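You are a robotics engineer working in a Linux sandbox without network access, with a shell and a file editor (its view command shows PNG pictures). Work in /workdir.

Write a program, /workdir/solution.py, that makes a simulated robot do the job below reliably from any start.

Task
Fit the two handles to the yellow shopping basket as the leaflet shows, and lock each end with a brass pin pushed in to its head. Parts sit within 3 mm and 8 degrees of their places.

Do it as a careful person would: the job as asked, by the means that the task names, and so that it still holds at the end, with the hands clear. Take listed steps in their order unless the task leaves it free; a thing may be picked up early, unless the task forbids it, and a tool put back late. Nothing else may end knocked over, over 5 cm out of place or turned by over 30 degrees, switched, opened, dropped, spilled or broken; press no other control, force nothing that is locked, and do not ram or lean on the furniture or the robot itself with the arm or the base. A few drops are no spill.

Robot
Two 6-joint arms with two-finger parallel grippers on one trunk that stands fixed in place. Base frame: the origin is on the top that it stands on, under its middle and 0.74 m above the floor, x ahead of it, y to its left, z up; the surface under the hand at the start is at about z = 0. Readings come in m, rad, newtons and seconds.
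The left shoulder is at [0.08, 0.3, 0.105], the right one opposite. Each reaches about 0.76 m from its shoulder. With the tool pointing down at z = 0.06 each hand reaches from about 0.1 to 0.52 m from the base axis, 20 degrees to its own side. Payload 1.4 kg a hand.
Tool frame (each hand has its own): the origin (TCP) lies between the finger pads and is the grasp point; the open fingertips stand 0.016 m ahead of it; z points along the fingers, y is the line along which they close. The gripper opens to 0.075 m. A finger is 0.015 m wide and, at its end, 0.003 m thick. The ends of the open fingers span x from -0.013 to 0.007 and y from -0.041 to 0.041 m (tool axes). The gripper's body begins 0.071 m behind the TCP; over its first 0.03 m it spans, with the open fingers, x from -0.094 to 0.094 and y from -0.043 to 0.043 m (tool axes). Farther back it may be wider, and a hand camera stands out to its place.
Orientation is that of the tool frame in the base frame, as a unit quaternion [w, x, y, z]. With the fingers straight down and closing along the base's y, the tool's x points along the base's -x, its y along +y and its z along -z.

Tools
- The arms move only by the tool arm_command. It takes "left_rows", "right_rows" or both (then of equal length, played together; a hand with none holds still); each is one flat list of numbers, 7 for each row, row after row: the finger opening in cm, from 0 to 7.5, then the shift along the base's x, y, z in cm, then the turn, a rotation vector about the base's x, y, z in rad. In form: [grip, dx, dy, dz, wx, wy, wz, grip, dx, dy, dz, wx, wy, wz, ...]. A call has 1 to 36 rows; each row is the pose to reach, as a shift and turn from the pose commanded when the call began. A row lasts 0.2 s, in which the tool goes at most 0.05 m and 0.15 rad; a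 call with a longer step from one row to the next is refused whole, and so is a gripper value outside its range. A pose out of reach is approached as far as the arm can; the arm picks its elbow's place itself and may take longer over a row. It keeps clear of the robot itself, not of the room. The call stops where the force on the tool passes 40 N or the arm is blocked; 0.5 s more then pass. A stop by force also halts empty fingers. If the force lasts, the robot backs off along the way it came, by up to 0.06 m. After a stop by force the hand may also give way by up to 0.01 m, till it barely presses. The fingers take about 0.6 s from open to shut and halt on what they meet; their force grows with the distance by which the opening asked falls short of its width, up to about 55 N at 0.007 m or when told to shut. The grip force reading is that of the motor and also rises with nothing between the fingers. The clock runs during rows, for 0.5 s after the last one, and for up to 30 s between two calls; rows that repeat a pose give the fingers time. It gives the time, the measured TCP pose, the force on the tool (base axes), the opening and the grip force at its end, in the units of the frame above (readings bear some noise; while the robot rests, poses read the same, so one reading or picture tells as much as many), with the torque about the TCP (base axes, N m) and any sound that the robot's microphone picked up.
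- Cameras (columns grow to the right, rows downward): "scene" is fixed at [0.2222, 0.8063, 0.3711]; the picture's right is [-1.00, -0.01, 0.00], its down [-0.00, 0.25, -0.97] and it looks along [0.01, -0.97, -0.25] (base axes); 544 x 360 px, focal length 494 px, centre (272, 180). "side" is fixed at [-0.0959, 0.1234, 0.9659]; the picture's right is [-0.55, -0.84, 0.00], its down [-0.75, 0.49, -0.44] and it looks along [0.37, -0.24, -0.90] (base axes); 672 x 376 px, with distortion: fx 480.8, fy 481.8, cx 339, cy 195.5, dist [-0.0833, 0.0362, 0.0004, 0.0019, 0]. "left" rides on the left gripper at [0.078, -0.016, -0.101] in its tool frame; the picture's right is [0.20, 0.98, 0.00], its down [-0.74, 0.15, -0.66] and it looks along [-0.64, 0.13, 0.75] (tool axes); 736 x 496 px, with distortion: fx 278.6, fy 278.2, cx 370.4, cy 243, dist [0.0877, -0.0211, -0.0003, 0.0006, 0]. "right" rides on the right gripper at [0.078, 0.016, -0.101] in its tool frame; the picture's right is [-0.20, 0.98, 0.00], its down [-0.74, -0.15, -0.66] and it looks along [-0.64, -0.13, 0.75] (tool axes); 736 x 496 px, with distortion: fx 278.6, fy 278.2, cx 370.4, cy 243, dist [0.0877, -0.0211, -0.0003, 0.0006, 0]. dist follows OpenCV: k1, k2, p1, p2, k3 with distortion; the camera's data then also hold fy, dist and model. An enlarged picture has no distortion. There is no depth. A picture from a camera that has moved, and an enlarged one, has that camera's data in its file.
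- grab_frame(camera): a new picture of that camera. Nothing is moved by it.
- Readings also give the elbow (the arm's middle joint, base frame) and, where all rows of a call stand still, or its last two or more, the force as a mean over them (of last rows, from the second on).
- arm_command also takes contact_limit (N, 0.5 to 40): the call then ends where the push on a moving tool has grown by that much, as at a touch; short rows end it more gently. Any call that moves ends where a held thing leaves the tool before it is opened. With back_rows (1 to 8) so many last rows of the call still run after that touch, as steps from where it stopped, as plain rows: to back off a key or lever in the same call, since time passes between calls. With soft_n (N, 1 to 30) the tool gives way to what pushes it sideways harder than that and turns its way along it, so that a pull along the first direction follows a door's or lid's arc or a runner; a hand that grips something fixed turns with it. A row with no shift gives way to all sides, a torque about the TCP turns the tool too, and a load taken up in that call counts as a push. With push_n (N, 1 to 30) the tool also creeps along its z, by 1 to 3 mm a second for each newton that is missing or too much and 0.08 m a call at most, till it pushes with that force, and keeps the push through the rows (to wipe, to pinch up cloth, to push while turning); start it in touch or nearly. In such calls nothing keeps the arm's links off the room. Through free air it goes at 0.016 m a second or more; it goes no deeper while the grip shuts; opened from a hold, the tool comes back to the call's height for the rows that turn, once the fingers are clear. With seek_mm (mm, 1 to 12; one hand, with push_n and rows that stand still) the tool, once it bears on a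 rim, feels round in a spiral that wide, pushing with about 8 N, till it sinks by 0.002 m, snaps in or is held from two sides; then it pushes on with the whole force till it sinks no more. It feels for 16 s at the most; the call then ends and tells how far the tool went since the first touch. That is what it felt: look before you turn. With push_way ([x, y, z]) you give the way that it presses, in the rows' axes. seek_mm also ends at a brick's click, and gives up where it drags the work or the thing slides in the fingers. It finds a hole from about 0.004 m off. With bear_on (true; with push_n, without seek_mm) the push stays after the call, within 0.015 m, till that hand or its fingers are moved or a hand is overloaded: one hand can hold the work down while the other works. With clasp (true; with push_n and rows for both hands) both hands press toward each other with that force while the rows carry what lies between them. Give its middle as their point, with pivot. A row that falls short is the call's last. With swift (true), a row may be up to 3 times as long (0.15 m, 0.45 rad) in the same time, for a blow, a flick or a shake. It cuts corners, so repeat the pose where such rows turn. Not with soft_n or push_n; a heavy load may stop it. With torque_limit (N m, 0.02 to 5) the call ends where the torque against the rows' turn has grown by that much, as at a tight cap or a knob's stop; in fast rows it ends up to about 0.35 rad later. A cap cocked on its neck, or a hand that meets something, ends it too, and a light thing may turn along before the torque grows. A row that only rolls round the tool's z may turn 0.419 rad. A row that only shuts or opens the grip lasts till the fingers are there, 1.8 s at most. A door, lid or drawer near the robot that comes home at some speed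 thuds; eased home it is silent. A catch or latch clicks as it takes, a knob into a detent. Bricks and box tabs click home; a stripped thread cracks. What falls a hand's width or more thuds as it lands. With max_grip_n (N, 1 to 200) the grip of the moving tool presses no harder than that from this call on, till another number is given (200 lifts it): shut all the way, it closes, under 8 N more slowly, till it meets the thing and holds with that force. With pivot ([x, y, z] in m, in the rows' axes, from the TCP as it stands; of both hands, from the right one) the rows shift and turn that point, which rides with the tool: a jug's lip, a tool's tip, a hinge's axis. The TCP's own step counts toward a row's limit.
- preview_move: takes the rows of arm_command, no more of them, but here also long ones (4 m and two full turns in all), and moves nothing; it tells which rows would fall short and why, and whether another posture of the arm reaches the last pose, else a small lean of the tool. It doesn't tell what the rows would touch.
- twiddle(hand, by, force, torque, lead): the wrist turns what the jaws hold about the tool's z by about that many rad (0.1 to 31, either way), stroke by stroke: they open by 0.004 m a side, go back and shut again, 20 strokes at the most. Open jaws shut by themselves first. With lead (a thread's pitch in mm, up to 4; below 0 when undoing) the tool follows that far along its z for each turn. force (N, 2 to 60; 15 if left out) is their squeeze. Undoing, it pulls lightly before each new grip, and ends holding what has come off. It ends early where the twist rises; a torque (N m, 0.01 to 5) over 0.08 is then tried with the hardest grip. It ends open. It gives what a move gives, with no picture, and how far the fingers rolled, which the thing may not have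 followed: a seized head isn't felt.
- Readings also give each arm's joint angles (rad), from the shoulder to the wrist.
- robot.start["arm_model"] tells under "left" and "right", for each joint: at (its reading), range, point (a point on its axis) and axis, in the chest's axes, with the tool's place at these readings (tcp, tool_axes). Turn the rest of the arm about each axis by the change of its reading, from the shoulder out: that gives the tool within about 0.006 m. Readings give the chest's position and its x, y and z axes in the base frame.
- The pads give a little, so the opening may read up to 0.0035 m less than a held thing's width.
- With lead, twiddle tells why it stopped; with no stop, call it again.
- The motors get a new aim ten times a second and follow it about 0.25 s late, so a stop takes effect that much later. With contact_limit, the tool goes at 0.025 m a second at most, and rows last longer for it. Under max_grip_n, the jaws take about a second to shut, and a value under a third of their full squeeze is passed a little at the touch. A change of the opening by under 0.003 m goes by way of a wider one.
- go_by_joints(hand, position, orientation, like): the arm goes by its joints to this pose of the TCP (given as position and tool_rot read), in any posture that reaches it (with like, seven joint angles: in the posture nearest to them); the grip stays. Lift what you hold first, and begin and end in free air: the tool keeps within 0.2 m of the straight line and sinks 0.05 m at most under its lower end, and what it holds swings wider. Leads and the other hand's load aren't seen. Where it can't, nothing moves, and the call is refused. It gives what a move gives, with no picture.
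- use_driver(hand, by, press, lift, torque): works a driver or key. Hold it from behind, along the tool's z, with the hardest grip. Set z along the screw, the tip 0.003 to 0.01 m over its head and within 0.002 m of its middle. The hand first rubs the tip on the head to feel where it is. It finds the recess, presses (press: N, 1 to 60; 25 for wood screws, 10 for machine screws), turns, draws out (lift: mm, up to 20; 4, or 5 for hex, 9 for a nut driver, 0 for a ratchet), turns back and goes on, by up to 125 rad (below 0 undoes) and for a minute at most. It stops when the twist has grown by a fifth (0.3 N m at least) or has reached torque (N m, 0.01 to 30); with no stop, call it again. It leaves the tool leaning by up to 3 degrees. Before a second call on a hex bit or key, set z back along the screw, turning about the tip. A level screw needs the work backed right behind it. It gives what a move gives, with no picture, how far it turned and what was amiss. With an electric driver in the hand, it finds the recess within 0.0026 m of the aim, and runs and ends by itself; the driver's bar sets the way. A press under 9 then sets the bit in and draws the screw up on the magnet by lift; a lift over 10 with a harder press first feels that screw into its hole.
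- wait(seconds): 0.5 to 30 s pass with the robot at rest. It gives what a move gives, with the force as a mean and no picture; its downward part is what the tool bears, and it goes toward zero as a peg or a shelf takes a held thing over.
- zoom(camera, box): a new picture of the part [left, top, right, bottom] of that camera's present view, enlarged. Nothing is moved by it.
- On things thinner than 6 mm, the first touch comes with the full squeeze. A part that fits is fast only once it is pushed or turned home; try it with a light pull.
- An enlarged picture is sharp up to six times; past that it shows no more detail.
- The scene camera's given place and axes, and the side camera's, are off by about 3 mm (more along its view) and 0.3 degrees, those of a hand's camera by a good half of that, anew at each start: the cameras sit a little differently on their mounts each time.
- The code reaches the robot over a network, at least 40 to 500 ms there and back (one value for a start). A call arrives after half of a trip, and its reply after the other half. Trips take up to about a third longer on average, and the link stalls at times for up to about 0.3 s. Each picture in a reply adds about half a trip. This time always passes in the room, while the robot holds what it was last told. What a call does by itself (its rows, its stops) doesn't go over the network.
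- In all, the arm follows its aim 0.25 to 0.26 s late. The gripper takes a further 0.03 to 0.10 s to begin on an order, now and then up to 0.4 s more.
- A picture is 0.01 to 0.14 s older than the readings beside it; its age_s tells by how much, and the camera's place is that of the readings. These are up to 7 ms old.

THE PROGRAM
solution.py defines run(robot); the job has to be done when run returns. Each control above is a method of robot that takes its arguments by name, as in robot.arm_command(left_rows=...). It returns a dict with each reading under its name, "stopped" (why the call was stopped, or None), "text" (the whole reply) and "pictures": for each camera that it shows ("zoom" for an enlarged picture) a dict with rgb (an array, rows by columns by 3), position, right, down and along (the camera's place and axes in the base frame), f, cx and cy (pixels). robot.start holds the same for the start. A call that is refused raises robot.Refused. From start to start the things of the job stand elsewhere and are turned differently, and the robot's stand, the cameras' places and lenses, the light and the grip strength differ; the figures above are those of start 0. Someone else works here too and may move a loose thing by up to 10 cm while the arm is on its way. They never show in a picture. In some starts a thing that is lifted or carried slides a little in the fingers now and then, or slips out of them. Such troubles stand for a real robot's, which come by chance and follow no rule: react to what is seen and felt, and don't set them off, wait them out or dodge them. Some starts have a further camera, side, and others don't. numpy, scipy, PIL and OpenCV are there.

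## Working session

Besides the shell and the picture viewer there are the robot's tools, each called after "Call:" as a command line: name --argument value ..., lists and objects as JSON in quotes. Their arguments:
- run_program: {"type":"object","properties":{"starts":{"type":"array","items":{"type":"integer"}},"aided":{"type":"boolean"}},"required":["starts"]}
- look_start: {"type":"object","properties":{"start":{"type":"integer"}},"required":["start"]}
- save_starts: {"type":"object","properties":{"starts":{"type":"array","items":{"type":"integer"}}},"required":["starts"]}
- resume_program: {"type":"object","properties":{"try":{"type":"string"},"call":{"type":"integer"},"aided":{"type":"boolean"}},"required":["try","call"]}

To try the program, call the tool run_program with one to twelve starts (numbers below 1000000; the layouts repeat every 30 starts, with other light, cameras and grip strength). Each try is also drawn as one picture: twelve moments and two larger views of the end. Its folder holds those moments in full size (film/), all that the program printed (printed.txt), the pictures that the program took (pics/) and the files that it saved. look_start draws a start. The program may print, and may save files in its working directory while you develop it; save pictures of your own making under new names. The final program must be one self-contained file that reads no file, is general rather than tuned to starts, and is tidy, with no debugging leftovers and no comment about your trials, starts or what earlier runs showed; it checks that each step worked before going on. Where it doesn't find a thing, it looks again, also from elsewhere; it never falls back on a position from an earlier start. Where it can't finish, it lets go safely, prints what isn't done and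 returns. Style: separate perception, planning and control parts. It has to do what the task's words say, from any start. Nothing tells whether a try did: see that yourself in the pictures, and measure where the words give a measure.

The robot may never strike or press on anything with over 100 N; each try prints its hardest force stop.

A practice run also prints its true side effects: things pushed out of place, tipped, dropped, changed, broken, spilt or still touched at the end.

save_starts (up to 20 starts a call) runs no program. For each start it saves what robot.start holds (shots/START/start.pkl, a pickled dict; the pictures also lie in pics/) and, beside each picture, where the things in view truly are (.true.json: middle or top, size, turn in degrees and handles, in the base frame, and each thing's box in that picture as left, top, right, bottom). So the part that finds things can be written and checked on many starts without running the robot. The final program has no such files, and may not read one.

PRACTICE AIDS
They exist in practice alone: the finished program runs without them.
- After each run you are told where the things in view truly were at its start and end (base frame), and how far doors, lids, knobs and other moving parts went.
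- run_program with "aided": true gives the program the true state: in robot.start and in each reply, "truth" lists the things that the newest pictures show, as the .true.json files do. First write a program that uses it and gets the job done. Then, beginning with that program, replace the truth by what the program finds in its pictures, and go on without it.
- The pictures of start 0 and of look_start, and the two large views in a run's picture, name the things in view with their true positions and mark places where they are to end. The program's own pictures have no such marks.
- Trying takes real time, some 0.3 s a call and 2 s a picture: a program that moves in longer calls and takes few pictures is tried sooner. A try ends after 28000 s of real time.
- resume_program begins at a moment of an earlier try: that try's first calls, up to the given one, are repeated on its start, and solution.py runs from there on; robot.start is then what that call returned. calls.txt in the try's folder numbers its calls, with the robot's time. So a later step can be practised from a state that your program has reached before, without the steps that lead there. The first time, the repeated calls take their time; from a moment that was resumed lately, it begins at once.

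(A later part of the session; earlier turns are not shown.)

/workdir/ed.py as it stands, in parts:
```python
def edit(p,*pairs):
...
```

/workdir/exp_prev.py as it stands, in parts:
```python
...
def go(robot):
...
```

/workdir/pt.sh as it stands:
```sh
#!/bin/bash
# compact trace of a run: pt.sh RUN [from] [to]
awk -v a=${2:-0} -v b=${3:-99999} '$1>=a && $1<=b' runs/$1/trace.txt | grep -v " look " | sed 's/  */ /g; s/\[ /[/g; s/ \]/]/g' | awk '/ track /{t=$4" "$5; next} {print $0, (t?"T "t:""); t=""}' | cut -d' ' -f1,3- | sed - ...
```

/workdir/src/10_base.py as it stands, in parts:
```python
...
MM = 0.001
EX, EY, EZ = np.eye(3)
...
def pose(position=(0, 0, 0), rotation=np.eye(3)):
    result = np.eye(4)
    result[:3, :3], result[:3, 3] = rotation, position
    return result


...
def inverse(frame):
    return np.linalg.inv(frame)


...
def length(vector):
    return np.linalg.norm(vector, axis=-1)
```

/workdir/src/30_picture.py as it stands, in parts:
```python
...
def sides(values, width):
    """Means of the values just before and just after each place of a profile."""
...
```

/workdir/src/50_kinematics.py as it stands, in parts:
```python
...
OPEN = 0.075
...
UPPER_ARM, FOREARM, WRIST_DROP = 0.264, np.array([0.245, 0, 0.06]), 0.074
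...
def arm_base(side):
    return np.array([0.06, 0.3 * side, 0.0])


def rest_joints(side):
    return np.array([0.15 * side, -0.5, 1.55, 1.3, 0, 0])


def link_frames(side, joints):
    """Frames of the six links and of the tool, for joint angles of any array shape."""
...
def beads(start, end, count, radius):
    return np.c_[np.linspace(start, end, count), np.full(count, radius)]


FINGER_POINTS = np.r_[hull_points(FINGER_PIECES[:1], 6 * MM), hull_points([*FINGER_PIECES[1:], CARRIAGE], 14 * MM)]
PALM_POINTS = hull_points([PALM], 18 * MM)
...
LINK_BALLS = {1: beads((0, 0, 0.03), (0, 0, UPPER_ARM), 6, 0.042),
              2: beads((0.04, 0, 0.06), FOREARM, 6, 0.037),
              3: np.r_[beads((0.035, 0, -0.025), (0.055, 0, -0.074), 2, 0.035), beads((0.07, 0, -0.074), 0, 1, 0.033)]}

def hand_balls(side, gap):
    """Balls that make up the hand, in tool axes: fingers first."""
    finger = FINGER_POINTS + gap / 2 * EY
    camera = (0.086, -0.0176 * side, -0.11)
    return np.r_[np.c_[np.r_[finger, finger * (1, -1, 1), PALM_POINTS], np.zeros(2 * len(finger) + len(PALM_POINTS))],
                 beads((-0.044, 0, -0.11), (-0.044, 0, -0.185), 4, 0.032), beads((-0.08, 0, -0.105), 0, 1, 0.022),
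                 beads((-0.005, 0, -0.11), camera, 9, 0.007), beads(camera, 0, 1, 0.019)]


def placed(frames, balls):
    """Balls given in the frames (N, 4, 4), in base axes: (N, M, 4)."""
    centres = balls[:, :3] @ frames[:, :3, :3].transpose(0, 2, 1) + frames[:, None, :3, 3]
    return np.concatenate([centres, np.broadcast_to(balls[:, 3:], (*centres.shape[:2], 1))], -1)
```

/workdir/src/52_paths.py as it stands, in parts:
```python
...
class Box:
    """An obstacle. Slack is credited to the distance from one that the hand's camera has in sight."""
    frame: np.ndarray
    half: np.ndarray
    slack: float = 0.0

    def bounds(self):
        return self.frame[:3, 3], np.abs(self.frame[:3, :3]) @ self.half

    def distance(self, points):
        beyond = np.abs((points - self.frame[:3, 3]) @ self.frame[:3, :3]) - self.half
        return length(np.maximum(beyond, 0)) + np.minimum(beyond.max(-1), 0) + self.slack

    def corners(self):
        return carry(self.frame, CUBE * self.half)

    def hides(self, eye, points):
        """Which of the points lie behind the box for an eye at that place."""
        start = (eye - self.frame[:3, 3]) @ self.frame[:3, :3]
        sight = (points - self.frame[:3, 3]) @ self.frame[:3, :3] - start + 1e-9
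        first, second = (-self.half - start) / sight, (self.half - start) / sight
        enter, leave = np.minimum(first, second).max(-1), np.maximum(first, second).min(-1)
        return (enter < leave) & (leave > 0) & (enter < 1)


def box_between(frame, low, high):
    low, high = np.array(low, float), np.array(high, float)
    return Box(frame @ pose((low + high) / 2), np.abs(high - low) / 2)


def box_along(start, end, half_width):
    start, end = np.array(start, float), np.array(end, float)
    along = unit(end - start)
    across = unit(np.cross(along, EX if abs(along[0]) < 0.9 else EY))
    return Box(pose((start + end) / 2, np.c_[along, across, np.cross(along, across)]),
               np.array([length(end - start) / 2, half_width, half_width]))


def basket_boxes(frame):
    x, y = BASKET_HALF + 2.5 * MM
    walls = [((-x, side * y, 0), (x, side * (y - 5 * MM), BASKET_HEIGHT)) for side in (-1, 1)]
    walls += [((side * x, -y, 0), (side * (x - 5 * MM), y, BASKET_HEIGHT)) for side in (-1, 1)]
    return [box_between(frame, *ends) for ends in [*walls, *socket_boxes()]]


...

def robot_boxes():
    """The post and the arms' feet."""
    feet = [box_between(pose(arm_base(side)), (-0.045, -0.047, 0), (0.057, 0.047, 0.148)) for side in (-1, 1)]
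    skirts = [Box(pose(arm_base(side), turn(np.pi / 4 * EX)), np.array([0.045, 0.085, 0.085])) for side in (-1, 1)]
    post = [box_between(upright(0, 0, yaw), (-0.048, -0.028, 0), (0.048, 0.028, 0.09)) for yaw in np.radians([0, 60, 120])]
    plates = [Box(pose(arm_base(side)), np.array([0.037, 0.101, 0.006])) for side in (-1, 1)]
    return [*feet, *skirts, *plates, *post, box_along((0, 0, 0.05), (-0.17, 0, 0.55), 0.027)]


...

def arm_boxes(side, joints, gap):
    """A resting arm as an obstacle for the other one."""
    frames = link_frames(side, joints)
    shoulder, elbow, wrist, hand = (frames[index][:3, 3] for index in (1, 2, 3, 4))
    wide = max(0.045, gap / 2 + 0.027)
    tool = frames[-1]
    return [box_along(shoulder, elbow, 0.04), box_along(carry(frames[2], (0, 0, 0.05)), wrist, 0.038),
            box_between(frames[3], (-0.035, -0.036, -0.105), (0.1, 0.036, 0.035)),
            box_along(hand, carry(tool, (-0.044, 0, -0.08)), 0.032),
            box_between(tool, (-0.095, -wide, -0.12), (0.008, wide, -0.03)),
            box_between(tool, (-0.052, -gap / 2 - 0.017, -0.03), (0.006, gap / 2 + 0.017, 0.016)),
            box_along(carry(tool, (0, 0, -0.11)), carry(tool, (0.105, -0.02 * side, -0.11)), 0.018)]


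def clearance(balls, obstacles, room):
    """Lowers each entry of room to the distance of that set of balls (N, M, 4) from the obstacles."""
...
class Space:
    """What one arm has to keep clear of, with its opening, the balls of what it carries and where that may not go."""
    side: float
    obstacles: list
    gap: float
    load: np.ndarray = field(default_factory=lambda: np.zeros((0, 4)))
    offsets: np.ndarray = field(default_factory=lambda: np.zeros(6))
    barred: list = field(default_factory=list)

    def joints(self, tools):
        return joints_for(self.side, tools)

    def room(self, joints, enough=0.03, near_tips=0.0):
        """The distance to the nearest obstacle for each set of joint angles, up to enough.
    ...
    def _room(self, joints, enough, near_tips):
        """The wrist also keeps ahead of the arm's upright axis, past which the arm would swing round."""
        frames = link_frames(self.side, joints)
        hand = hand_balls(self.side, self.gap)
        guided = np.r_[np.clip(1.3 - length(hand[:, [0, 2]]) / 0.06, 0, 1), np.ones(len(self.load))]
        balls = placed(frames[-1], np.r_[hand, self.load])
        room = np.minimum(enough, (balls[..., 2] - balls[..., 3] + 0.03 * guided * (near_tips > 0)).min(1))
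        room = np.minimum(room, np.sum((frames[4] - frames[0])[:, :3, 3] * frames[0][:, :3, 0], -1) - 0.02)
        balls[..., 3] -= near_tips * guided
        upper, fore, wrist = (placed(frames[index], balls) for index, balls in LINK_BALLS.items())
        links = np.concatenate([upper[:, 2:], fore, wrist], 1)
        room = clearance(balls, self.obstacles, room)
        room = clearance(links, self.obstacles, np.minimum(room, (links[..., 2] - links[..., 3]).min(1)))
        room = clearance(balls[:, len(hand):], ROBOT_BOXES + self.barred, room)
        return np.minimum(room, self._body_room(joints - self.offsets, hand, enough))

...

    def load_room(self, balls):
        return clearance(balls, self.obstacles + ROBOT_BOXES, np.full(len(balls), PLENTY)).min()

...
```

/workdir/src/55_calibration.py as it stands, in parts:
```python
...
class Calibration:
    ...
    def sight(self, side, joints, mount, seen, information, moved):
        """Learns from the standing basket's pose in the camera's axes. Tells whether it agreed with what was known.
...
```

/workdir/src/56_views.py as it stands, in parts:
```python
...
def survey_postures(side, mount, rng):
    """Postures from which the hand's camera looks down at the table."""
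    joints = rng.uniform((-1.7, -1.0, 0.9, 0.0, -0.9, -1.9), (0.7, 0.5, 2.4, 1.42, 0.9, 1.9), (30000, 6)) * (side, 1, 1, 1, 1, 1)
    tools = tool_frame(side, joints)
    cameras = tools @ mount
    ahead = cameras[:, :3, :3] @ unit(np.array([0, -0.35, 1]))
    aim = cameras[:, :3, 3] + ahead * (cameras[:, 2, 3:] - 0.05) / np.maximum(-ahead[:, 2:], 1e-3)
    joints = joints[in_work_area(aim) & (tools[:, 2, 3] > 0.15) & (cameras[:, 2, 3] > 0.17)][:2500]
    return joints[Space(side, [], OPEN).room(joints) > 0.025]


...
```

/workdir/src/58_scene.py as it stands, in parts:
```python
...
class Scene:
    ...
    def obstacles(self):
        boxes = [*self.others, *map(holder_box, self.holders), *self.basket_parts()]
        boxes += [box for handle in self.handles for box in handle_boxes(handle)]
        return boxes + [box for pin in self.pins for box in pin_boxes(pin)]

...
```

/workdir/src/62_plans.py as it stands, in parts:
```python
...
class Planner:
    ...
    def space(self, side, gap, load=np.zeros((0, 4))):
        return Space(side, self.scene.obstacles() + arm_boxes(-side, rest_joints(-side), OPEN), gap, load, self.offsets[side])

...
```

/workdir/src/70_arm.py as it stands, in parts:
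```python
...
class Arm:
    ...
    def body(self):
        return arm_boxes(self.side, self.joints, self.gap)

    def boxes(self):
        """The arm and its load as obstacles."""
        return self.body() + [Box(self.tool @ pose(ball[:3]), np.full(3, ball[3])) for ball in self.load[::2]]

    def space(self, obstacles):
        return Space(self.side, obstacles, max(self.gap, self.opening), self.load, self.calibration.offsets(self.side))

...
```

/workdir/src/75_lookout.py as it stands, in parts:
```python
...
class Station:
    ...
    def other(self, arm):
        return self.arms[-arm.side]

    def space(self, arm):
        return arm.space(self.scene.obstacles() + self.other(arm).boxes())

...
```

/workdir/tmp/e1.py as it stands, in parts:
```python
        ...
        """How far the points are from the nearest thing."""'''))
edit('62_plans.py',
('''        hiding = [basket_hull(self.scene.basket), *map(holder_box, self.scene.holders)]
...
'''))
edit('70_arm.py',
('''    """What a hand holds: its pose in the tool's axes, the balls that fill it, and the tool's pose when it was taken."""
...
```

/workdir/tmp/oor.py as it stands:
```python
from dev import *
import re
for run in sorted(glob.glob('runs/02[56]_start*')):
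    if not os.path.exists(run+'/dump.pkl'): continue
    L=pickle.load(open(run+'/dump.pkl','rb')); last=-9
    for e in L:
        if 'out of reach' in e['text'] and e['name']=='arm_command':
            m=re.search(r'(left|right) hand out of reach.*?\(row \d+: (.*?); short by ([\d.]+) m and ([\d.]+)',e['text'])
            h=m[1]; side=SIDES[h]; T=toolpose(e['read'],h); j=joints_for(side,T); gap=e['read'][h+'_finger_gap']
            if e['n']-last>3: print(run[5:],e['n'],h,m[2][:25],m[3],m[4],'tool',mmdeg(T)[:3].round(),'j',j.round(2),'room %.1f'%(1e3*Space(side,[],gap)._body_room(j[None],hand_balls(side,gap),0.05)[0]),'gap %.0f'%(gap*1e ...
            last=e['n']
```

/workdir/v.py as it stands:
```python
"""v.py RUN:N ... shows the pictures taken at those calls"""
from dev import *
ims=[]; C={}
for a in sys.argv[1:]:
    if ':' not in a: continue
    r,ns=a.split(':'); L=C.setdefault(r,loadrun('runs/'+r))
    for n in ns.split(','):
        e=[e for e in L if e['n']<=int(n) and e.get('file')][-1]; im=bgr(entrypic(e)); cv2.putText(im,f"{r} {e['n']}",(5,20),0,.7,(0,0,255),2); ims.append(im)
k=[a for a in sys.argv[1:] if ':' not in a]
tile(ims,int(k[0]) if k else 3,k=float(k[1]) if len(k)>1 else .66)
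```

```bash
cd /workdir && grep -n "ROBOT_BOXES\|Space(\|\.space(\|arm_boxes\|\.boxes()\|\.body()" src/*.py | cut -c1-170; cat > tmp/e2.py <<'EOF'
from ed import edit
edit('52_paths.py',
('''    """An obstacle. Slack is credited to the distance from one that the hand's camera has in sight."""
    frame: np.ndarray
    half: np.ndarray
    slack: float = 0.0
''','''    """An obstacle, its edges rounded. Slack is credited to the distance from one that the hand's camera has in sight."""
    frame: np.ndarray
    half: np.ndarray
    rounding: float = 0.0
    slack: float = 0.0
'''),
('''@ self.frame[:3, :3]) - self.half
        return length(np.maximum(beyond, 0)) + np.minimum(beyond.max(-1), 0) + self.slack
''','''@ self.frame[:3, :3]) - (self.half - self.rounding)
        return length(np.maximum(beyond, 0)) + np.minimum(beyond.max(-1), 0) + (self.slack - self.rounding)
'''),
('''def basket_boxes(frame):''','''def rounded(box, radius):
    """The box, grown by the radius on all sides."""
    return Box(box.frame, box.half + radius, radius)


def capsule(start, end, radius):
    return rounded(box_along(start, end, 0), radius)


def basket_boxes(frame):'''),
(('def robot_boxes():','def arm_boxes'),'''# The arms' feet and the post between them; then the upper arm, in its own axes.
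ROBOT_BOXES = [*(rounded(box_between(pose(arm_base(side)), (-0.021, -0.092, 0), (0.021, 0.092, 0.047)), 0.017) for side in (-1, 1)),
               *(capsule(arm_base(side), arm_base(side) + 0.105 * EZ, 0.045) for side in (-1, 1)),
               capsule((0, 0, 0), (0, 0, 0.033), 0.054), capsule((0, 0, 0), (0, 0, 0.082), 0.037),
               capsule((0, 0, 0.1), (-0.173, 0, 0.55), 0.023)]
UPPER_ARM_BOXES = [capsule((0, 0, 0), (0, 0, 0.03), 0.048), capsule((0, 0, 0), (0, 0, UPPER_ARM), 0.037)]


'''),
('''    return [box_along(shoulder, elbow, 0.04), box''','''    return [capsule(shoulder, elbow, 0.044), box'''),
('''    """What one arm has to keep clear of, with its opening, the balls of what it carries and where that may not go."""
    side: float
    obstacles: list
''','''    """What one arm has to keep clear of, with its opening, the balls of what it carries and where that may not go."""
    side: float
    obstacles: list
    other_arm: list
'''),
('''        room = clearance(balls, self.obstacles, room)
        room = clearance(links, self.obstacles, np.minimum''','''        room = clearance(balls, self.obstacles + self.other_arm, room)
        room = clearance(placed(frames[-1], hand_balls(self.side, OPEN)), self.other_arm, room)
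        room = clearance(links, self.obstacles + self.other_arm, np.minimum'''),
(('        return np.minimum(room, self._body_room','    def load_room'),'''        return self._body_room(joints - self.offsets, room)

    def _body_room(self, readings, room):
        """The robot guards its own body by the joints' readings, and as if the fingers were always open."""
        frames = link_frames(self.side, readings)
        hand = hand_balls(self.side, OPEN, palm=False)
        hand[:, 3] = np.maximum(hand[:, 3] - 3 * MM, 0)
        balls = [placed(frames[-1], hand), placed(frames[2], LINK_BALLS[2]), placed(frames[3], LINK_BALLS[3])]
        room = clearance(np.concatenate(balls, 1), ROBOT_BOXES, room)
        return clearance(placed(inverse(frames[1]) @ frames[-1], hand), UPPER_ARM_BOXES, room)

'''),
('self.obstacles + ROBOT_BOXES, np.full','self.obstacles + self.other_arm + ROBOT_BOXES, np.full'),
)
edit('50_kinematics.py',
(('def hand_balls','def placed'),'''def hand_balls(side, gap, palm=True):
    """Balls that make up the hand, in tool axes: fingers first."""
    finger = FINGER_POINTS + gap / 2 * EY
    points = np.r_[finger, finger * (1, -1, 1), PALM_POINTS[:palm * len(PALM_POINTS)]]
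    camera = (0.086, -0.0176 * side, -0.11)
    return np.r_[np.c_[points, np.zeros(len(points))],
                 beads((-0.044, 0, -0.11), (-0.044, 0, -0.185), 4, 0.032), beads((-0.08, 0, -0.105), 0, 1, 0.022),
                 beads((-0.005, 0, -0.11), camera, 9, 0.007), beads(camera, 0, 1, 0.019)]


'''))
edit('56_views.py',('Space(side, [], OPEN)','Space(side, [], [], OPEN)'))
edit('62_plans.py',('self.scene.obstacles() + arm_boxes(-side, rest_joints(-side), OPEN), gap','self.scene.obstacles(), arm_boxes(-side, rest_joints(-side), OPEN), gap'))
edit('70_arm.py',
('''        return self.body() + [Box(''','''        return arm_boxes(self.side, self.joints, OPEN) + [Box('''),
('''    def space(self, obstacles):
        return Space(self.side, obstacles, max''','''    def space(self, obstacles, other_arm):
        return Space(self.side, obstacles, other_arm, max'''))
edit('75_lookout.py',('arm.space(self.scene.obstacles() + self.other(arm).boxes())','arm.space(self.scene.obstacles(), self.other(arm).boxes())'))
EOF
python tmp/e2.py; cat > tmp/p3.py <<'EOF'
from capfit import *
import time
t=time.time(); d=Space(1,[],[],0)._body_room(J,np.full(len(J),.05)); print(time.time()-t)
print(np.percentile(d[HIT]*1e3,[1,5,25,50,75,95,99]).round(1),(d[~HIT]<0).mean())
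F=link_frames(1,J); hand=hand_balls(1,OPEN,False); hand[:,3]=np.maximum(hand[:,3]-.003,0)
O=[clearance(placed(F[-1],hand),[b],np.full(len(J),.05)) for b in ROBOT_BOXES]+[clearance(placed(inverse(F[1])@F[-1],hand),[b],np.full(len(J),.05)) for b in UPPER_ARM_BOXES]+[clearance(placed(F[3],LINK_BALLS[3]),ROBOT_BOXES,np.full(len(J),.05))]
o=np.argmin(O,0)
for a in range(len(O)):
    m=HIT&(o==a)
    if m.sum()>5: print(a,m.sum(),np.percentile(d[m]*1e3,[2,10,50,90,98]).round(1))
EOF
python tmp/p3.py; sed -i 's/Space(side,\[\],gap)._body_room(j\[None\],hand_balls(side,gap),0.05)/Space(side,[],[],gap)._body_room(j[None],np.array([.05]))/' tmp/oor.py; python tmp/oor.py | sed 's/tool.*room/room/'
```

```text
src/52_paths.py:100:ROBOT_BOXES = robot_boxes()
src/52_paths.py:103:def arm_boxes(side, joints, gap):
src/52_paths.py:173:        room = clearance(balls[:, len(hand):], ROBOT_BOXES + self.barred, room)
src/52_paths.py:184:        return clearance(np.concatenate([hand, wrist, fore], 1), ROBOT_BOXES, room) + 3 * MM
src/52_paths.py:187:        return clearance(balls, self.obstacles + ROBOT_BOXES, np.full(len(balls), PLENTY)).min()
src/56_views.py:15:    return joints[Space(side, [], OPEN).room(joints) > 0.025]
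src/56_views.py:85:    hidden = [box.hides(eyes, ground) for box in [*scene.obstacles(), basket_hull(scene.basket), *ROBOT_BOXES, *boxes]]
src/58_scene.py:75:        return np.min([box.distance(points) for box in [*self.obstacles(), *ROBOT_BOXES, basket_hull(self.basket)]], 0)
src/58_scene.py:86:    known = [basket_hull(scene.basket), *standing, *ROBOT_BOXES, wall, *(box for pin in scene.pins for box in pin_boxes(pin)),
src/62_plans.py:64:        return Space(side, self.scene.obstacles() + arm_boxes(-side, rest_joints(-side), OPEN), gap, load, self.offsets[side])
src/62_plans.py:76:            rooms[rows] = self.without(pin).space(side, opening).least_room(ways[rows], rooms[rows])
src/62_plans.py:87:        space = self.space(side, 0.034)
src/62_plans.py:94:        room = self.space(side, grip.opening).least_room(raised(spots @ grip.shut, 0, ABOVE_PIN), rooms)
src/62_plans.py:115:        space = self.without(self.scene.basket).space(side, grip.width + MM)
src/62_plans.py:157:        return self.space(side, grips[0].opening).least_room(ways, rooms)
src/62_plans.py:170:            rooms = rest.space(side, HANDLE_GRIPS[0].opening).least_room(ways, rest.seating(side, HANDLE_GRIPS, goal))
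src/62_plans.py:194:            rooms = self.without(basket).space(side, 0.004).least_room(way[None, ::2] @ tools[:, None])
src/62_plans.py:196:                rooms = self.given(basket=place).space(side, 0.03).least_room(drawn_back(place @ tools, 0, BASKET_GRIPS[0].stroke), rooms)
src/62_plans.py:207:        space = self.without(basket).space(1, 0)
src/70_arm.py:90:        return arm_boxes(self.side, self.joints, self.gap)
src/70_arm.py:94:        return self.body() + [Box(self.tool @ pose(ball[:3]), np.full(3, ball[3])) for ball in self.load[::2]]
src/70_arm.py:97:        return Space(self.side, obstacles, max(self.gap, self.opening), self.load, self.calibration.offsets(self.side))
src/75_lookout.py:24:        return arm.space(self.scene.obstacles() + self.other(arm).boxes())
src/75_lookout.py:30:        space = self.space(arm)
src/75_lookout.py:57:        for index in views.ranked(scores, self.space(arm), arm.joints)[:4]:
src/75_lookout.py:68:        picture.cover([box.corners() for box in self.other(arm).body() + arm.body()[:2]], 0.02)
src/75_lookout.py:116:                idle = self.other(arm).body()
src/75_lookout.py:181:        bare = bare_behind(views.eyes[:, None], points, self.scene, self.other(arm).body())
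src/75_lookout.py:209:                share = views.sees(points, self.other(arm).boxes()).mean(1)
src/75_lookout.py:226:        cells = cells[in_work_area(cells) & np.all([box.distance(cells) > 0.005 for box in ROBOT_BOXES], 0)]
src/75_lookout.py:231:            worth = views.sees(cells, [basket_hull(self.scene.basket), *self.other(arm).body()[2:5]])
1.836357593536377
[-12.   -7.5  -3.   -0.6   1.6   5.1   8. ] 0.04752851711026616
0 38 [-7.1 -4.  -1.5  3.8  6. ]
1 1025 [-8.9 -5.   0.2  4.9  7.8]
3 32 [-6.4 -3.6 -1.2  2.2  5. ]
4 495 [-13.3  -8.4  -0.6   2.5   4.2]
5 212 [-12.   -9.1  -4.4  -0.8   2.3]
6 154 [-8.2 -6.6 -3.5  0.1  1.8]
7 1107 [-6.7 -3.5 -0.1  3.5  7.2]
8 47 [-6.3 -5.  -1.7  1.4  3.7]
9 28 [-10.1  -8.2  -5.9   1.    4.6]
025_start11 146 right joint 6 at its end (1 is  0.009 0.0 room 50.0 gap 26
025_start19 145 left the arm would meet the ro 0.004 0.017 room 50.0 gap 14
025_start19 157 left the arm would meet the ro 0.004 0.017 room 50.0 gap 14
025_start19 166 left the arm would meet the ro 0.003 0.052 room 50.0 gap 14
025_start19 176 left the arm would meet the ro 0.002 0.052 room 50.0 gap 14
025_start19 306 left the arm would meet the ro 0.014 0.07 room -1.4 gap 13
026_start11 501 left the arm would meet the ro 0.008 0.0 room -10.1 gap 21
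026_start11 553 left the arm would meet the ro 0.008 0.017 room -8.9 gap 21
026_start11 599 left the arm would meet the ro 0.007 0.017 room -10.6 gap 21
026_start19 316 right the arm would meet the ro 0.004 0.0 room 8.2 gap 26
026_start19 481 left the arm would meet the ro 0.003 0.0 room -4.4 gap 22
026_start19 538 left the arm would meet the ro 0.003 0.0 room -2.7 gap 22
026_start19 549 left the arm would meet the ro 0.003 0.0 room -1.9 gap 22
026_start19 553 left the arm would meet the ro 0.003 0.0 room -2.1 gap 22
026_start23 392 left the arm would meet the ro 0.004 0.0 room -17.0 gap 26
026_start23 445 right the arm would meet the ro 0.004 0.0 room 8.4 gap 22
```

```bash
cd /workdir && (timeout 1500 python simplan.py "range(0,30,2)" > tmp/sp0.txt 2>&1 &); W=170 ./pt.sh 026_start21 404 412;  W=170 ./pt.sh 026_start21 455 465; W=170 ./pt.sh 026_start21 545 562; python v.py 026_start21:407,411,461,464,557,560 3 0.6
```

```text
404 head 1.00 51 [-0.4 0.1 -0.7 -0. -4. 0.5] eye [0.0063 0.0049 0.1693] [((51, 88, 89), 93), ((-49, 88, 89), 93), ((-51, -89, 89), 93)] 
404 STEP shift_pin -1.0 room -1.0 [-10.4 2.2 12.3 -4.9 134.6 -11.8] penalty 0.0062 0.007 
408 pin 0.70 60 [157. 218.6 5.9 0.1 -0. 138.] 
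411 pin 0.43 32 [164.5 212. 5.6 -0. 0. 145.6] 
411 TROUBLE a pin is no longer where it was 
455 STEP shift_pin -1.0 room -1.0 [-10.4 2.2 12.3 -4.9 134.6 -11.8] penalty 0.0062 0.007 
459 pin 0.67 56 [157.7 218.5 5.8 -0.2 0. 138.4] 
464 pin 0.40 33 [163.7 214.3 5.5 0. 0. -27.4] 
464 TROUBLE a pin is no longer where it was 
545 STEP shift_pin -1.0 room -1.0 [-10.4 2.2 12.3 -4.9 134.6 -11.8] penalty 0.0062 0.007 
549 pin 0.67 60 [155.8 219.3 6.8 0. 0. -41.9] 
549 REPLAN a pin lies elsewhere 
549 STEP shift_pin -1.0 room -1.0 [7.6 -2.2 12.3 -157.7 -5.7 65.3] penalty 0.0062 0.007 
552 pin 0.62 52 [153.6 219.9 5.9 -0.1 0. 136.5] 
552 REPLAN a pin lies elsewhere 
552 STEP shift_pin -1.0 room -1.0 [-10.4 2.2 12.3 -4.9 134.6 -11.8] penalty 0.0062 0.007 
555 pin 0.57 47 [155.5 219.2 6.8 0. -0. 137.4] 
560 pin 0.47 38 [151.9 219.3 4.9 -0. -0. -25.9] 
560 TROUBLE a pin is no longer where it was 
```

View /workdir/tmp/a.png

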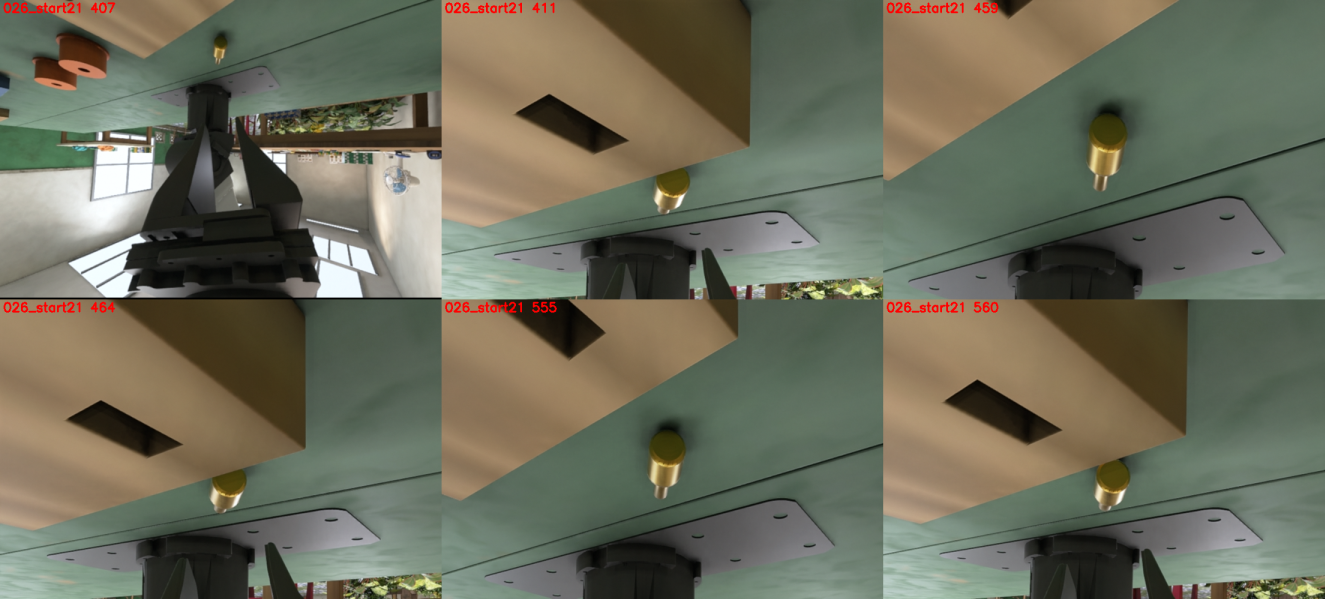

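```bash
cd /workdir && for s in 20 23 27; do echo "== $s"; grep "STEP\|TROUBLE\|REPLAN\|RETRY\|call \| held " runs/026_start$s/trace.txt | sed 's/  */ /g' | cut -c1-190; done
```

```text
== 20
58 150s STEP seat_handle 1.0 room 0.022 [-36.4 0. 100.7 0. 140. 0. ] penalty 0.0016 0.007
109 211s STEP seat_handle -1.0 room 0.022 [-36.4 0. 100.7 0. 140. 0. ] penalty 0.0016 0.007
160 269s STEP insert_pin 1.0 room 0.0151 [ -3.8 -2.3 12.8 -170. 0. 0. ] penalty 0.0021 0.007
181 305s held 0.92 55 [-0.6 -0. 0.6 -0. 1.2 -0. ]
213 338s STEP insert_pin -1.0 room 0.0128 [ -0.1 -0. 11.4 -178.9 0. 20.4] penalty 0.0007 0.007
236 383s held 1.00 42 [-0.7 0. -0.2 0. 0.3 0. ]
269 420s STEP -1.0 room 0.0135 [ -8.7 0. 14.3 -178.9 0. 20.4] penalty 0.0 0.007
293 453s STEP insert_pin 1.0 room 0.011 [ -3.8 -2.3 12.8 -170. 0. 0. ] penalty 0.0021 0.007
310 487s TROUBLE the pin cannot reach its hole as it is held
363 586s STEP insert_pin 1.0 room 0.0091 [ -3.8 -2.3 12.8 -170. 0. 0. ] penalty 0.0021 0.007
379 612s TROUBLE the pin cannot reach its hole as it is held
435 732s STEP insert_pin 1.0 room 0.0111 [ -0.1 -2.4 13.6 -169. -1.7 19.3] penalty 0.0028 0.007
455 764s held 1.00 45 [-0.7 0.3 0.2 -0. 0.7 0.1]
503 815s STEP 1.0 room 0.015 [-12.4 0. 13.5 180. -0. 0. ] penalty 0.0 0.007
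529 845s STEP shift_pin 1.0 room -1.0 [ -5.8 0. 11.5 0. 165. 0. ] penalty 0.0025 0.007
559 891s STEP insert_pin -1.0 room 0.0103 [ -8.7 0. 11. 0. 147. 0. ] penalty 0.0017 0.007
588 938s held 1.00 20 [ 1.1 -0.1 -0.1 -0. -0.5 0. ]
== 23
59 135s STEP seat_handle -1.0 room 0.022 [-36.4 0. 100.7 0. 140. 0. ] penalty 0.0016 0.007
107 196s STEP seat_handle 1.0 room 0.022 [-36.4 0. 100.7 0. 140. 0. ] penalty 0.0016 0.007
166 254s STEP insert_pin -1.0 room 0.0203 [ -7.1 0. 11.3 179. -0. 18.8] penalty 0.0006 0.007
188 294s held 1.00 62 [-0.4 -0. -0.1 -0. 1.1 0.1]
218 316s STEP insert_pin -1.0 room 0.0199 [ -7.1 0. 11.3 179. -0. 18.8] penalty 0.0006 0.007
239 341s held 1.00 63 [-1.1 0.2 -0.2 0. 0.4 0.4]
267 361s STEP -1.0 room 0.015 [-15.1 0. 12.3 179.3 -0. 15.7] penalty 0.0 0.007
288 384s STEP slide_basket -1.0 room -1.0 [105. 5.6 95.9 116.4 116.4 -20.5] penalty 0.0008 0.007
299 413s STEP shift_pin -1.0 room -1.0 [ 21.4 0. 11.3 -0. -165. -0. ] penalty 0.0075 0.007
332 450s STEP insert_pin -1.0 room 0.0128 [ -0.1 -0. 11.4 -178.9 0. 20.4] penalty 0.0007 0.007
351 478s held 0.98 41 [-1.2 0.2 0.3 -0. 0.8 0.1]
383 506s STEP insert_pin 1.0 room 0.0043 [ -3.8 2.3 13.2 170. -0. 0. ] penalty 0.0052 0.003
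392 532s [call arm_command None {'left hand out of reach, approached as far as the arm can': "row 1 (row 1: the arm would meet the robot's body; short by 0.004 m and 0.0 rad)"} ]
392 532s TROUBLE the left arm was stopped: out of reach
429 605s STEP insert_pin -1.0 room 0.0039 [ -3.8 -2.3 12.8 -170. 0. 0. ] penalty 0.0021 0.003
445 635s [call arm_command None {'right hand out of reach, approached as far as the arm can': "row 1 (row 1: the arm would meet the robot's body; short by 0.004 m and 0.0 rad)"} ]
445 635s TROUBLE the right arm was stopped: out of reach
485 720s STEP insert_pin 1.0 room 0.0163 [ -3.8 -2.3 13.2 -170. 0. 0. ] penalty 0.0052 0.007
502 743s held 1.00 54 [ 0.6 -1. -0.7 0. -1.6 -0.8]
552 795s STEP -1.0 room 0.0135 [ -8.7 0. 14.3 -178.9 0. 20.4] penalty 0.0 0.007
== 27
59 141s STEP seat_handle 1.0 room 0.022 [-36.4 0. 100.7 0. 140. 0. ] penalty 0.0016 0.007
111 200s STEP seat_handle -1.0 room 0.022 [-21.4 0. 110. 0. 150. 0. ] penalty 0.0016 0.007
167 255s STEP insert_pin -1.0 room 0.013 [ -8. 0. 11.3 0. 152. 0. ] penalty 0.0015 0.007
187 286s held 1.00 21 [ 1.1 0.4 -0.6 -0. 1. 0.3]
226 321s STEP -1.0 room 0.015 [-18.6 0. 9.7 175.7 -0. 39. ] penalty 0.0 0.007
247 341s STEP insert_pin 1.0 room 0.0129 [ -8. 0. 11.3 0. 152. 0. ] penalty 0.0015 0.007
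255 357s TROUBLE a pin is no longer where it was
296 426s STEP insert_pin 1.0 room 0.0203 [ -7.1 2.4 13.9 169.1 1.6 17.8] penalty 0.0058 0.007
314 463s held 1.00 65 [ 0.9 0.1 -1. -0. 0.8 -0.5]
343 487s STEP 1.0 room 0.015 [-15.1 0. 12.3 179.3 -0. 15.7] penalty 0.0 0.007
361 504s STEP slide_basket 1.0 room -1.0 [-105. -5.6 95.9 -116.4 116.4 20.5] penalty 0.0008 0.007
372 551s STEP shift_pin 1.0 room -1.0 [ 0.9 2.4 13.8 -1.9 -164.4 14.4] penalty 0.0046 0.007
402 584s STEP insert_pin 1.0 room 0.0128 [ -0.1 -0. 11.4 -178.9 0. 20.4] penalty 0.0007 0.007
423 614s held 1.00 41 [ 0.2 -0. -0.9 0. 0.1 0. ]
452 641s STEP slide_basket -1.0 room -1.0 [ 105. -5.6 95.9 -116.4 116.4 20.5] penalty 0.0008 0.007
463 685s STEP shift_pin 1.0 room -1.0 [ -8.3 0. 11.2 0. 150. 0. ] penalty 0.0033 0.007
495 729s STEP insert_pin -1.0 room 0.0128 [ -0.1 -2.4 13.6 -169. -1.7 19.3] penalty 0.0028 0.007
518 766s held 1.00 46 [ 0.5 0.7 -0.6 -0. 0.1 -0. ]
571 810s TROUBLE a pin is not in its hole
612 899s STEP slide_basket 1.0 room -1.0 [-105. -25.6 95.9 -116.4 116.4 20.5] penalty 0.0028 0.007
620 920s STEP shift_pin -1.0 room -1.0 [ 8.3 8.2 11. 110.4 -110.4 29.6] penalty 0.007 0.007
648 956s STEP insert_pin -1.0 room 0.0201 [ -3.8 0. 10.6 180. -0. 0. ] penalty 0.0 0.007
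663 979s [call arm_command stopped in row 11 (right hand): the held thing left the tool; the commanded pose is now the measured one {'stopped in row 11 (right hand)': 'the held thing left th
663 979s TROUBLE the right arm was stopped: stopped in row 11 (right hand): the held thing left the tool; the commanded pose is now the measured one
706 1067s STEP shift_pin -1.0 room -1.0 [ -8.3 -2.4 13.4 3.5 149.5 13.1] penalty 0.0037 0.007
734 1104s STEP insert_pin -1.0 room 0.0181 [ -3.8 2.3 13.2 170. -0. 0. ] penalty 0.0052 0.007
753 1133s held 1.00 60 [-2.8 0.6 -0.4 -0. -1.8 0.2]
```

```bash
cd /workdir && cat tmp/sp0.txt | cut -c1-200 | tail -60; wc -l src/*.py; cat build.sh exp.py devrun.py
```

```text
0 HR(p2,22) HR(p2,22) PR(f0.4,16) PL(f3.5,14) sR(p5) PR(f1.6,20) sR(p3) PR(f0.0,16) 8s
2 HL(p1,22) HL(p2,22) PL(f0.0,20) PL(f0.0,16) PL(f0.2,20) PR(f4.0,13) 8s
4 HL(p7,22) HR(p2,21) PR(f2.0,11) sL(p1) PL(f1.0,20) sL(p2) PL(f0.0,20) sL(p7) PR(f4.0,11) 15s
6 HL(p2,22) HR(p2,22) PL(f0.7,7) PL(f3.5,8) PR(f3.8,9) BL[15, 0, 0] PR(f3.6,8) 19s
    75 src/10_base.py
    66 src/20_models.py
   242 src/30_picture.py
   152 src/32_basket.py
   163 src/34_parts.py
   158 src/36_table.py
   112 src/50_kinematics.py
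   263 src/52_paths.py
    89 src/55_calibration.py
    86 src/56_views.py
    89 src/58_scene.py
   109 src/60_grips.py
   258 src/62_plans.py
   203 src/70_arm.py
   255 src/75_lookout.py
   336 src/80_steps.py
   129 src/90_job.py
  2785 total
#!/bin/sh
cd /workdir; cat src/*.py devrun.py ${1:-exp.py} > solution.py; python3 -m py_compile solution.py
LIMIT=3000
MOST_TROUBLES=3
def go(robot):
    J=Job(robot); watch(robot,J.station)
    J.work(); J.report()

import pickle
np.set_printoptions(precision=4,suppress=True,linewidth=160)
class Tap:
    """development wrapper: records every call"""
    def __init__(s,robot): s.r=robot; s.start=robot.start; s.Refused=robot.Refused; s.log=[]; s.last={k:v for k,v in robot.start.items() if k not in('pictures','text','arm_model')}; s.truth=robot.start.get('truth'); s.n=0; s.note=''; s.extra=None
    def __getattr__(s,name):
        if name.startswith('__'): raise AttributeError(name)
        def call(**kw):
            s.n+=1
            r=getattr(s.r,name)(**kw)
            if 'left_position' in r: s.last={k:v for k,v in r.items() if k not in('pictures','text','truth')}
            if r.get('truth'): s.truth=r['truth']
            odd={k:r[k] for k in r if not k.startswith(('left_','right_','chest','left joints','right joints','head pan')) and k not in('time','stopped','text','pictures','truth')}
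            if name not in('grab_frame','zoom','preview_move') and (r.get('stopped') or odd): trace('   [call',name,r.get('stopped'),odd,']')
            s.log.append(dict(n=s.n,name=name,kw=kw,read=s.last,truth=r.get('truth'),text=r['text'],note=s.note,extra=s.extra() if s.extra else None))
            return r
        return call
    def save(s): pickle.dump(s.log,open('dump.pkl','wb'))
def things(t,name): return [x for x in t or [] if x['name']==name]
def tframe(x,z=0): return upright(x['centre'][0],x['centre'][1],wrap(np.radians(x['yaw']+90),np.pi),z)
def pinframe(x): return upright(*x['centre'][:2],np.radians(x['yaw']+90),.0055)@pose((-.0083,0,0))
def mmdeg(T): return (six(T)*[1e3,1e3,1e3,57.3,57.3,57.3]).round(1)
TAP=[]
def trace(*a):
    f=lambda x:(mmdeg(x) if x.shape==(4,4) else x.round(4)) if isinstance(x,np.ndarray) else (round(float(x),4) if isinstance(x,(float,np.floating)) else x)
    with open('trace.txt','a') as o: print(('%d %.0fs'%(TAP[0].n,TAP[0].last['time'])) if TAP else '',*map(f,a),file=o)
def truths(name):
    """true places of the things of that name in the true basket's frame, mm"""
    t=TAP[0].truth; b=things(t,'shopping basket')
    if not b: return None
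    F=inverse(tframe(b[0]))
    return [(tuple((carry(F,x['centre'])*1e3).round().astype(int).tolist()),x.get('tilt')) for x in things(t,name) if x['centre'][2]>.05]
def plain(scene):
    return dict(basket=scene.basket,handles=scene.handles,pins=scene.pins,holders=scene.holders,others=[(b.frame,b.half) for b in scene.others],fitted=scene.fitted,pinned=scene.pinned)
KEPT=[]
def keep(S): 
    KEPT.append(copy.deepcopy(dict(n=TAP[0].n,scene=plain(S.scene),state=S.calibration.state,cov=S.calibration.covariance))); pickle.dump(KEPT,open('scenes.pkl','wb'))
import threading,os,time as _time,sys,traceback
LIMIT=600
def run(robot):
    robot=Tap(robot); TAP[:]=[robot]; t0=_time.time(); me=threading.get_ident()
    def bark():
        print('WATCHDOG'); print(''.join(traceback.format_stack(sys._current_frames()[me])[-5:])); sys.stdout.flush()
        try: robot.save()
        finally: os._exit(3)
    dog=threading.Timer(LIMIT,bark); dog.daemon=True; dog.start()
    try: go(robot)
    finally: dog.cancel(); robot.save(); print('real %.0f s'%(_time.time()-t0),'cpu %.0f'%_time.process_time(),'calls',robot.n,'sim',robot.last['time'])
def watch(robot,S):
    robot.extra=lambda:{a.name:(a.tool,a.mount) for a in S.arms.values()}|{'basket':S.scene.basket,'held':{a.name:a.held.frame for a in S.arms.values() if a.held},
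        'scene':copy.deepcopy(plain(S.scene)),'cal':S.calibration.state.copy(),'balls':{a.name:a.held.balls for a in S.arms.values() if a.held}}
```

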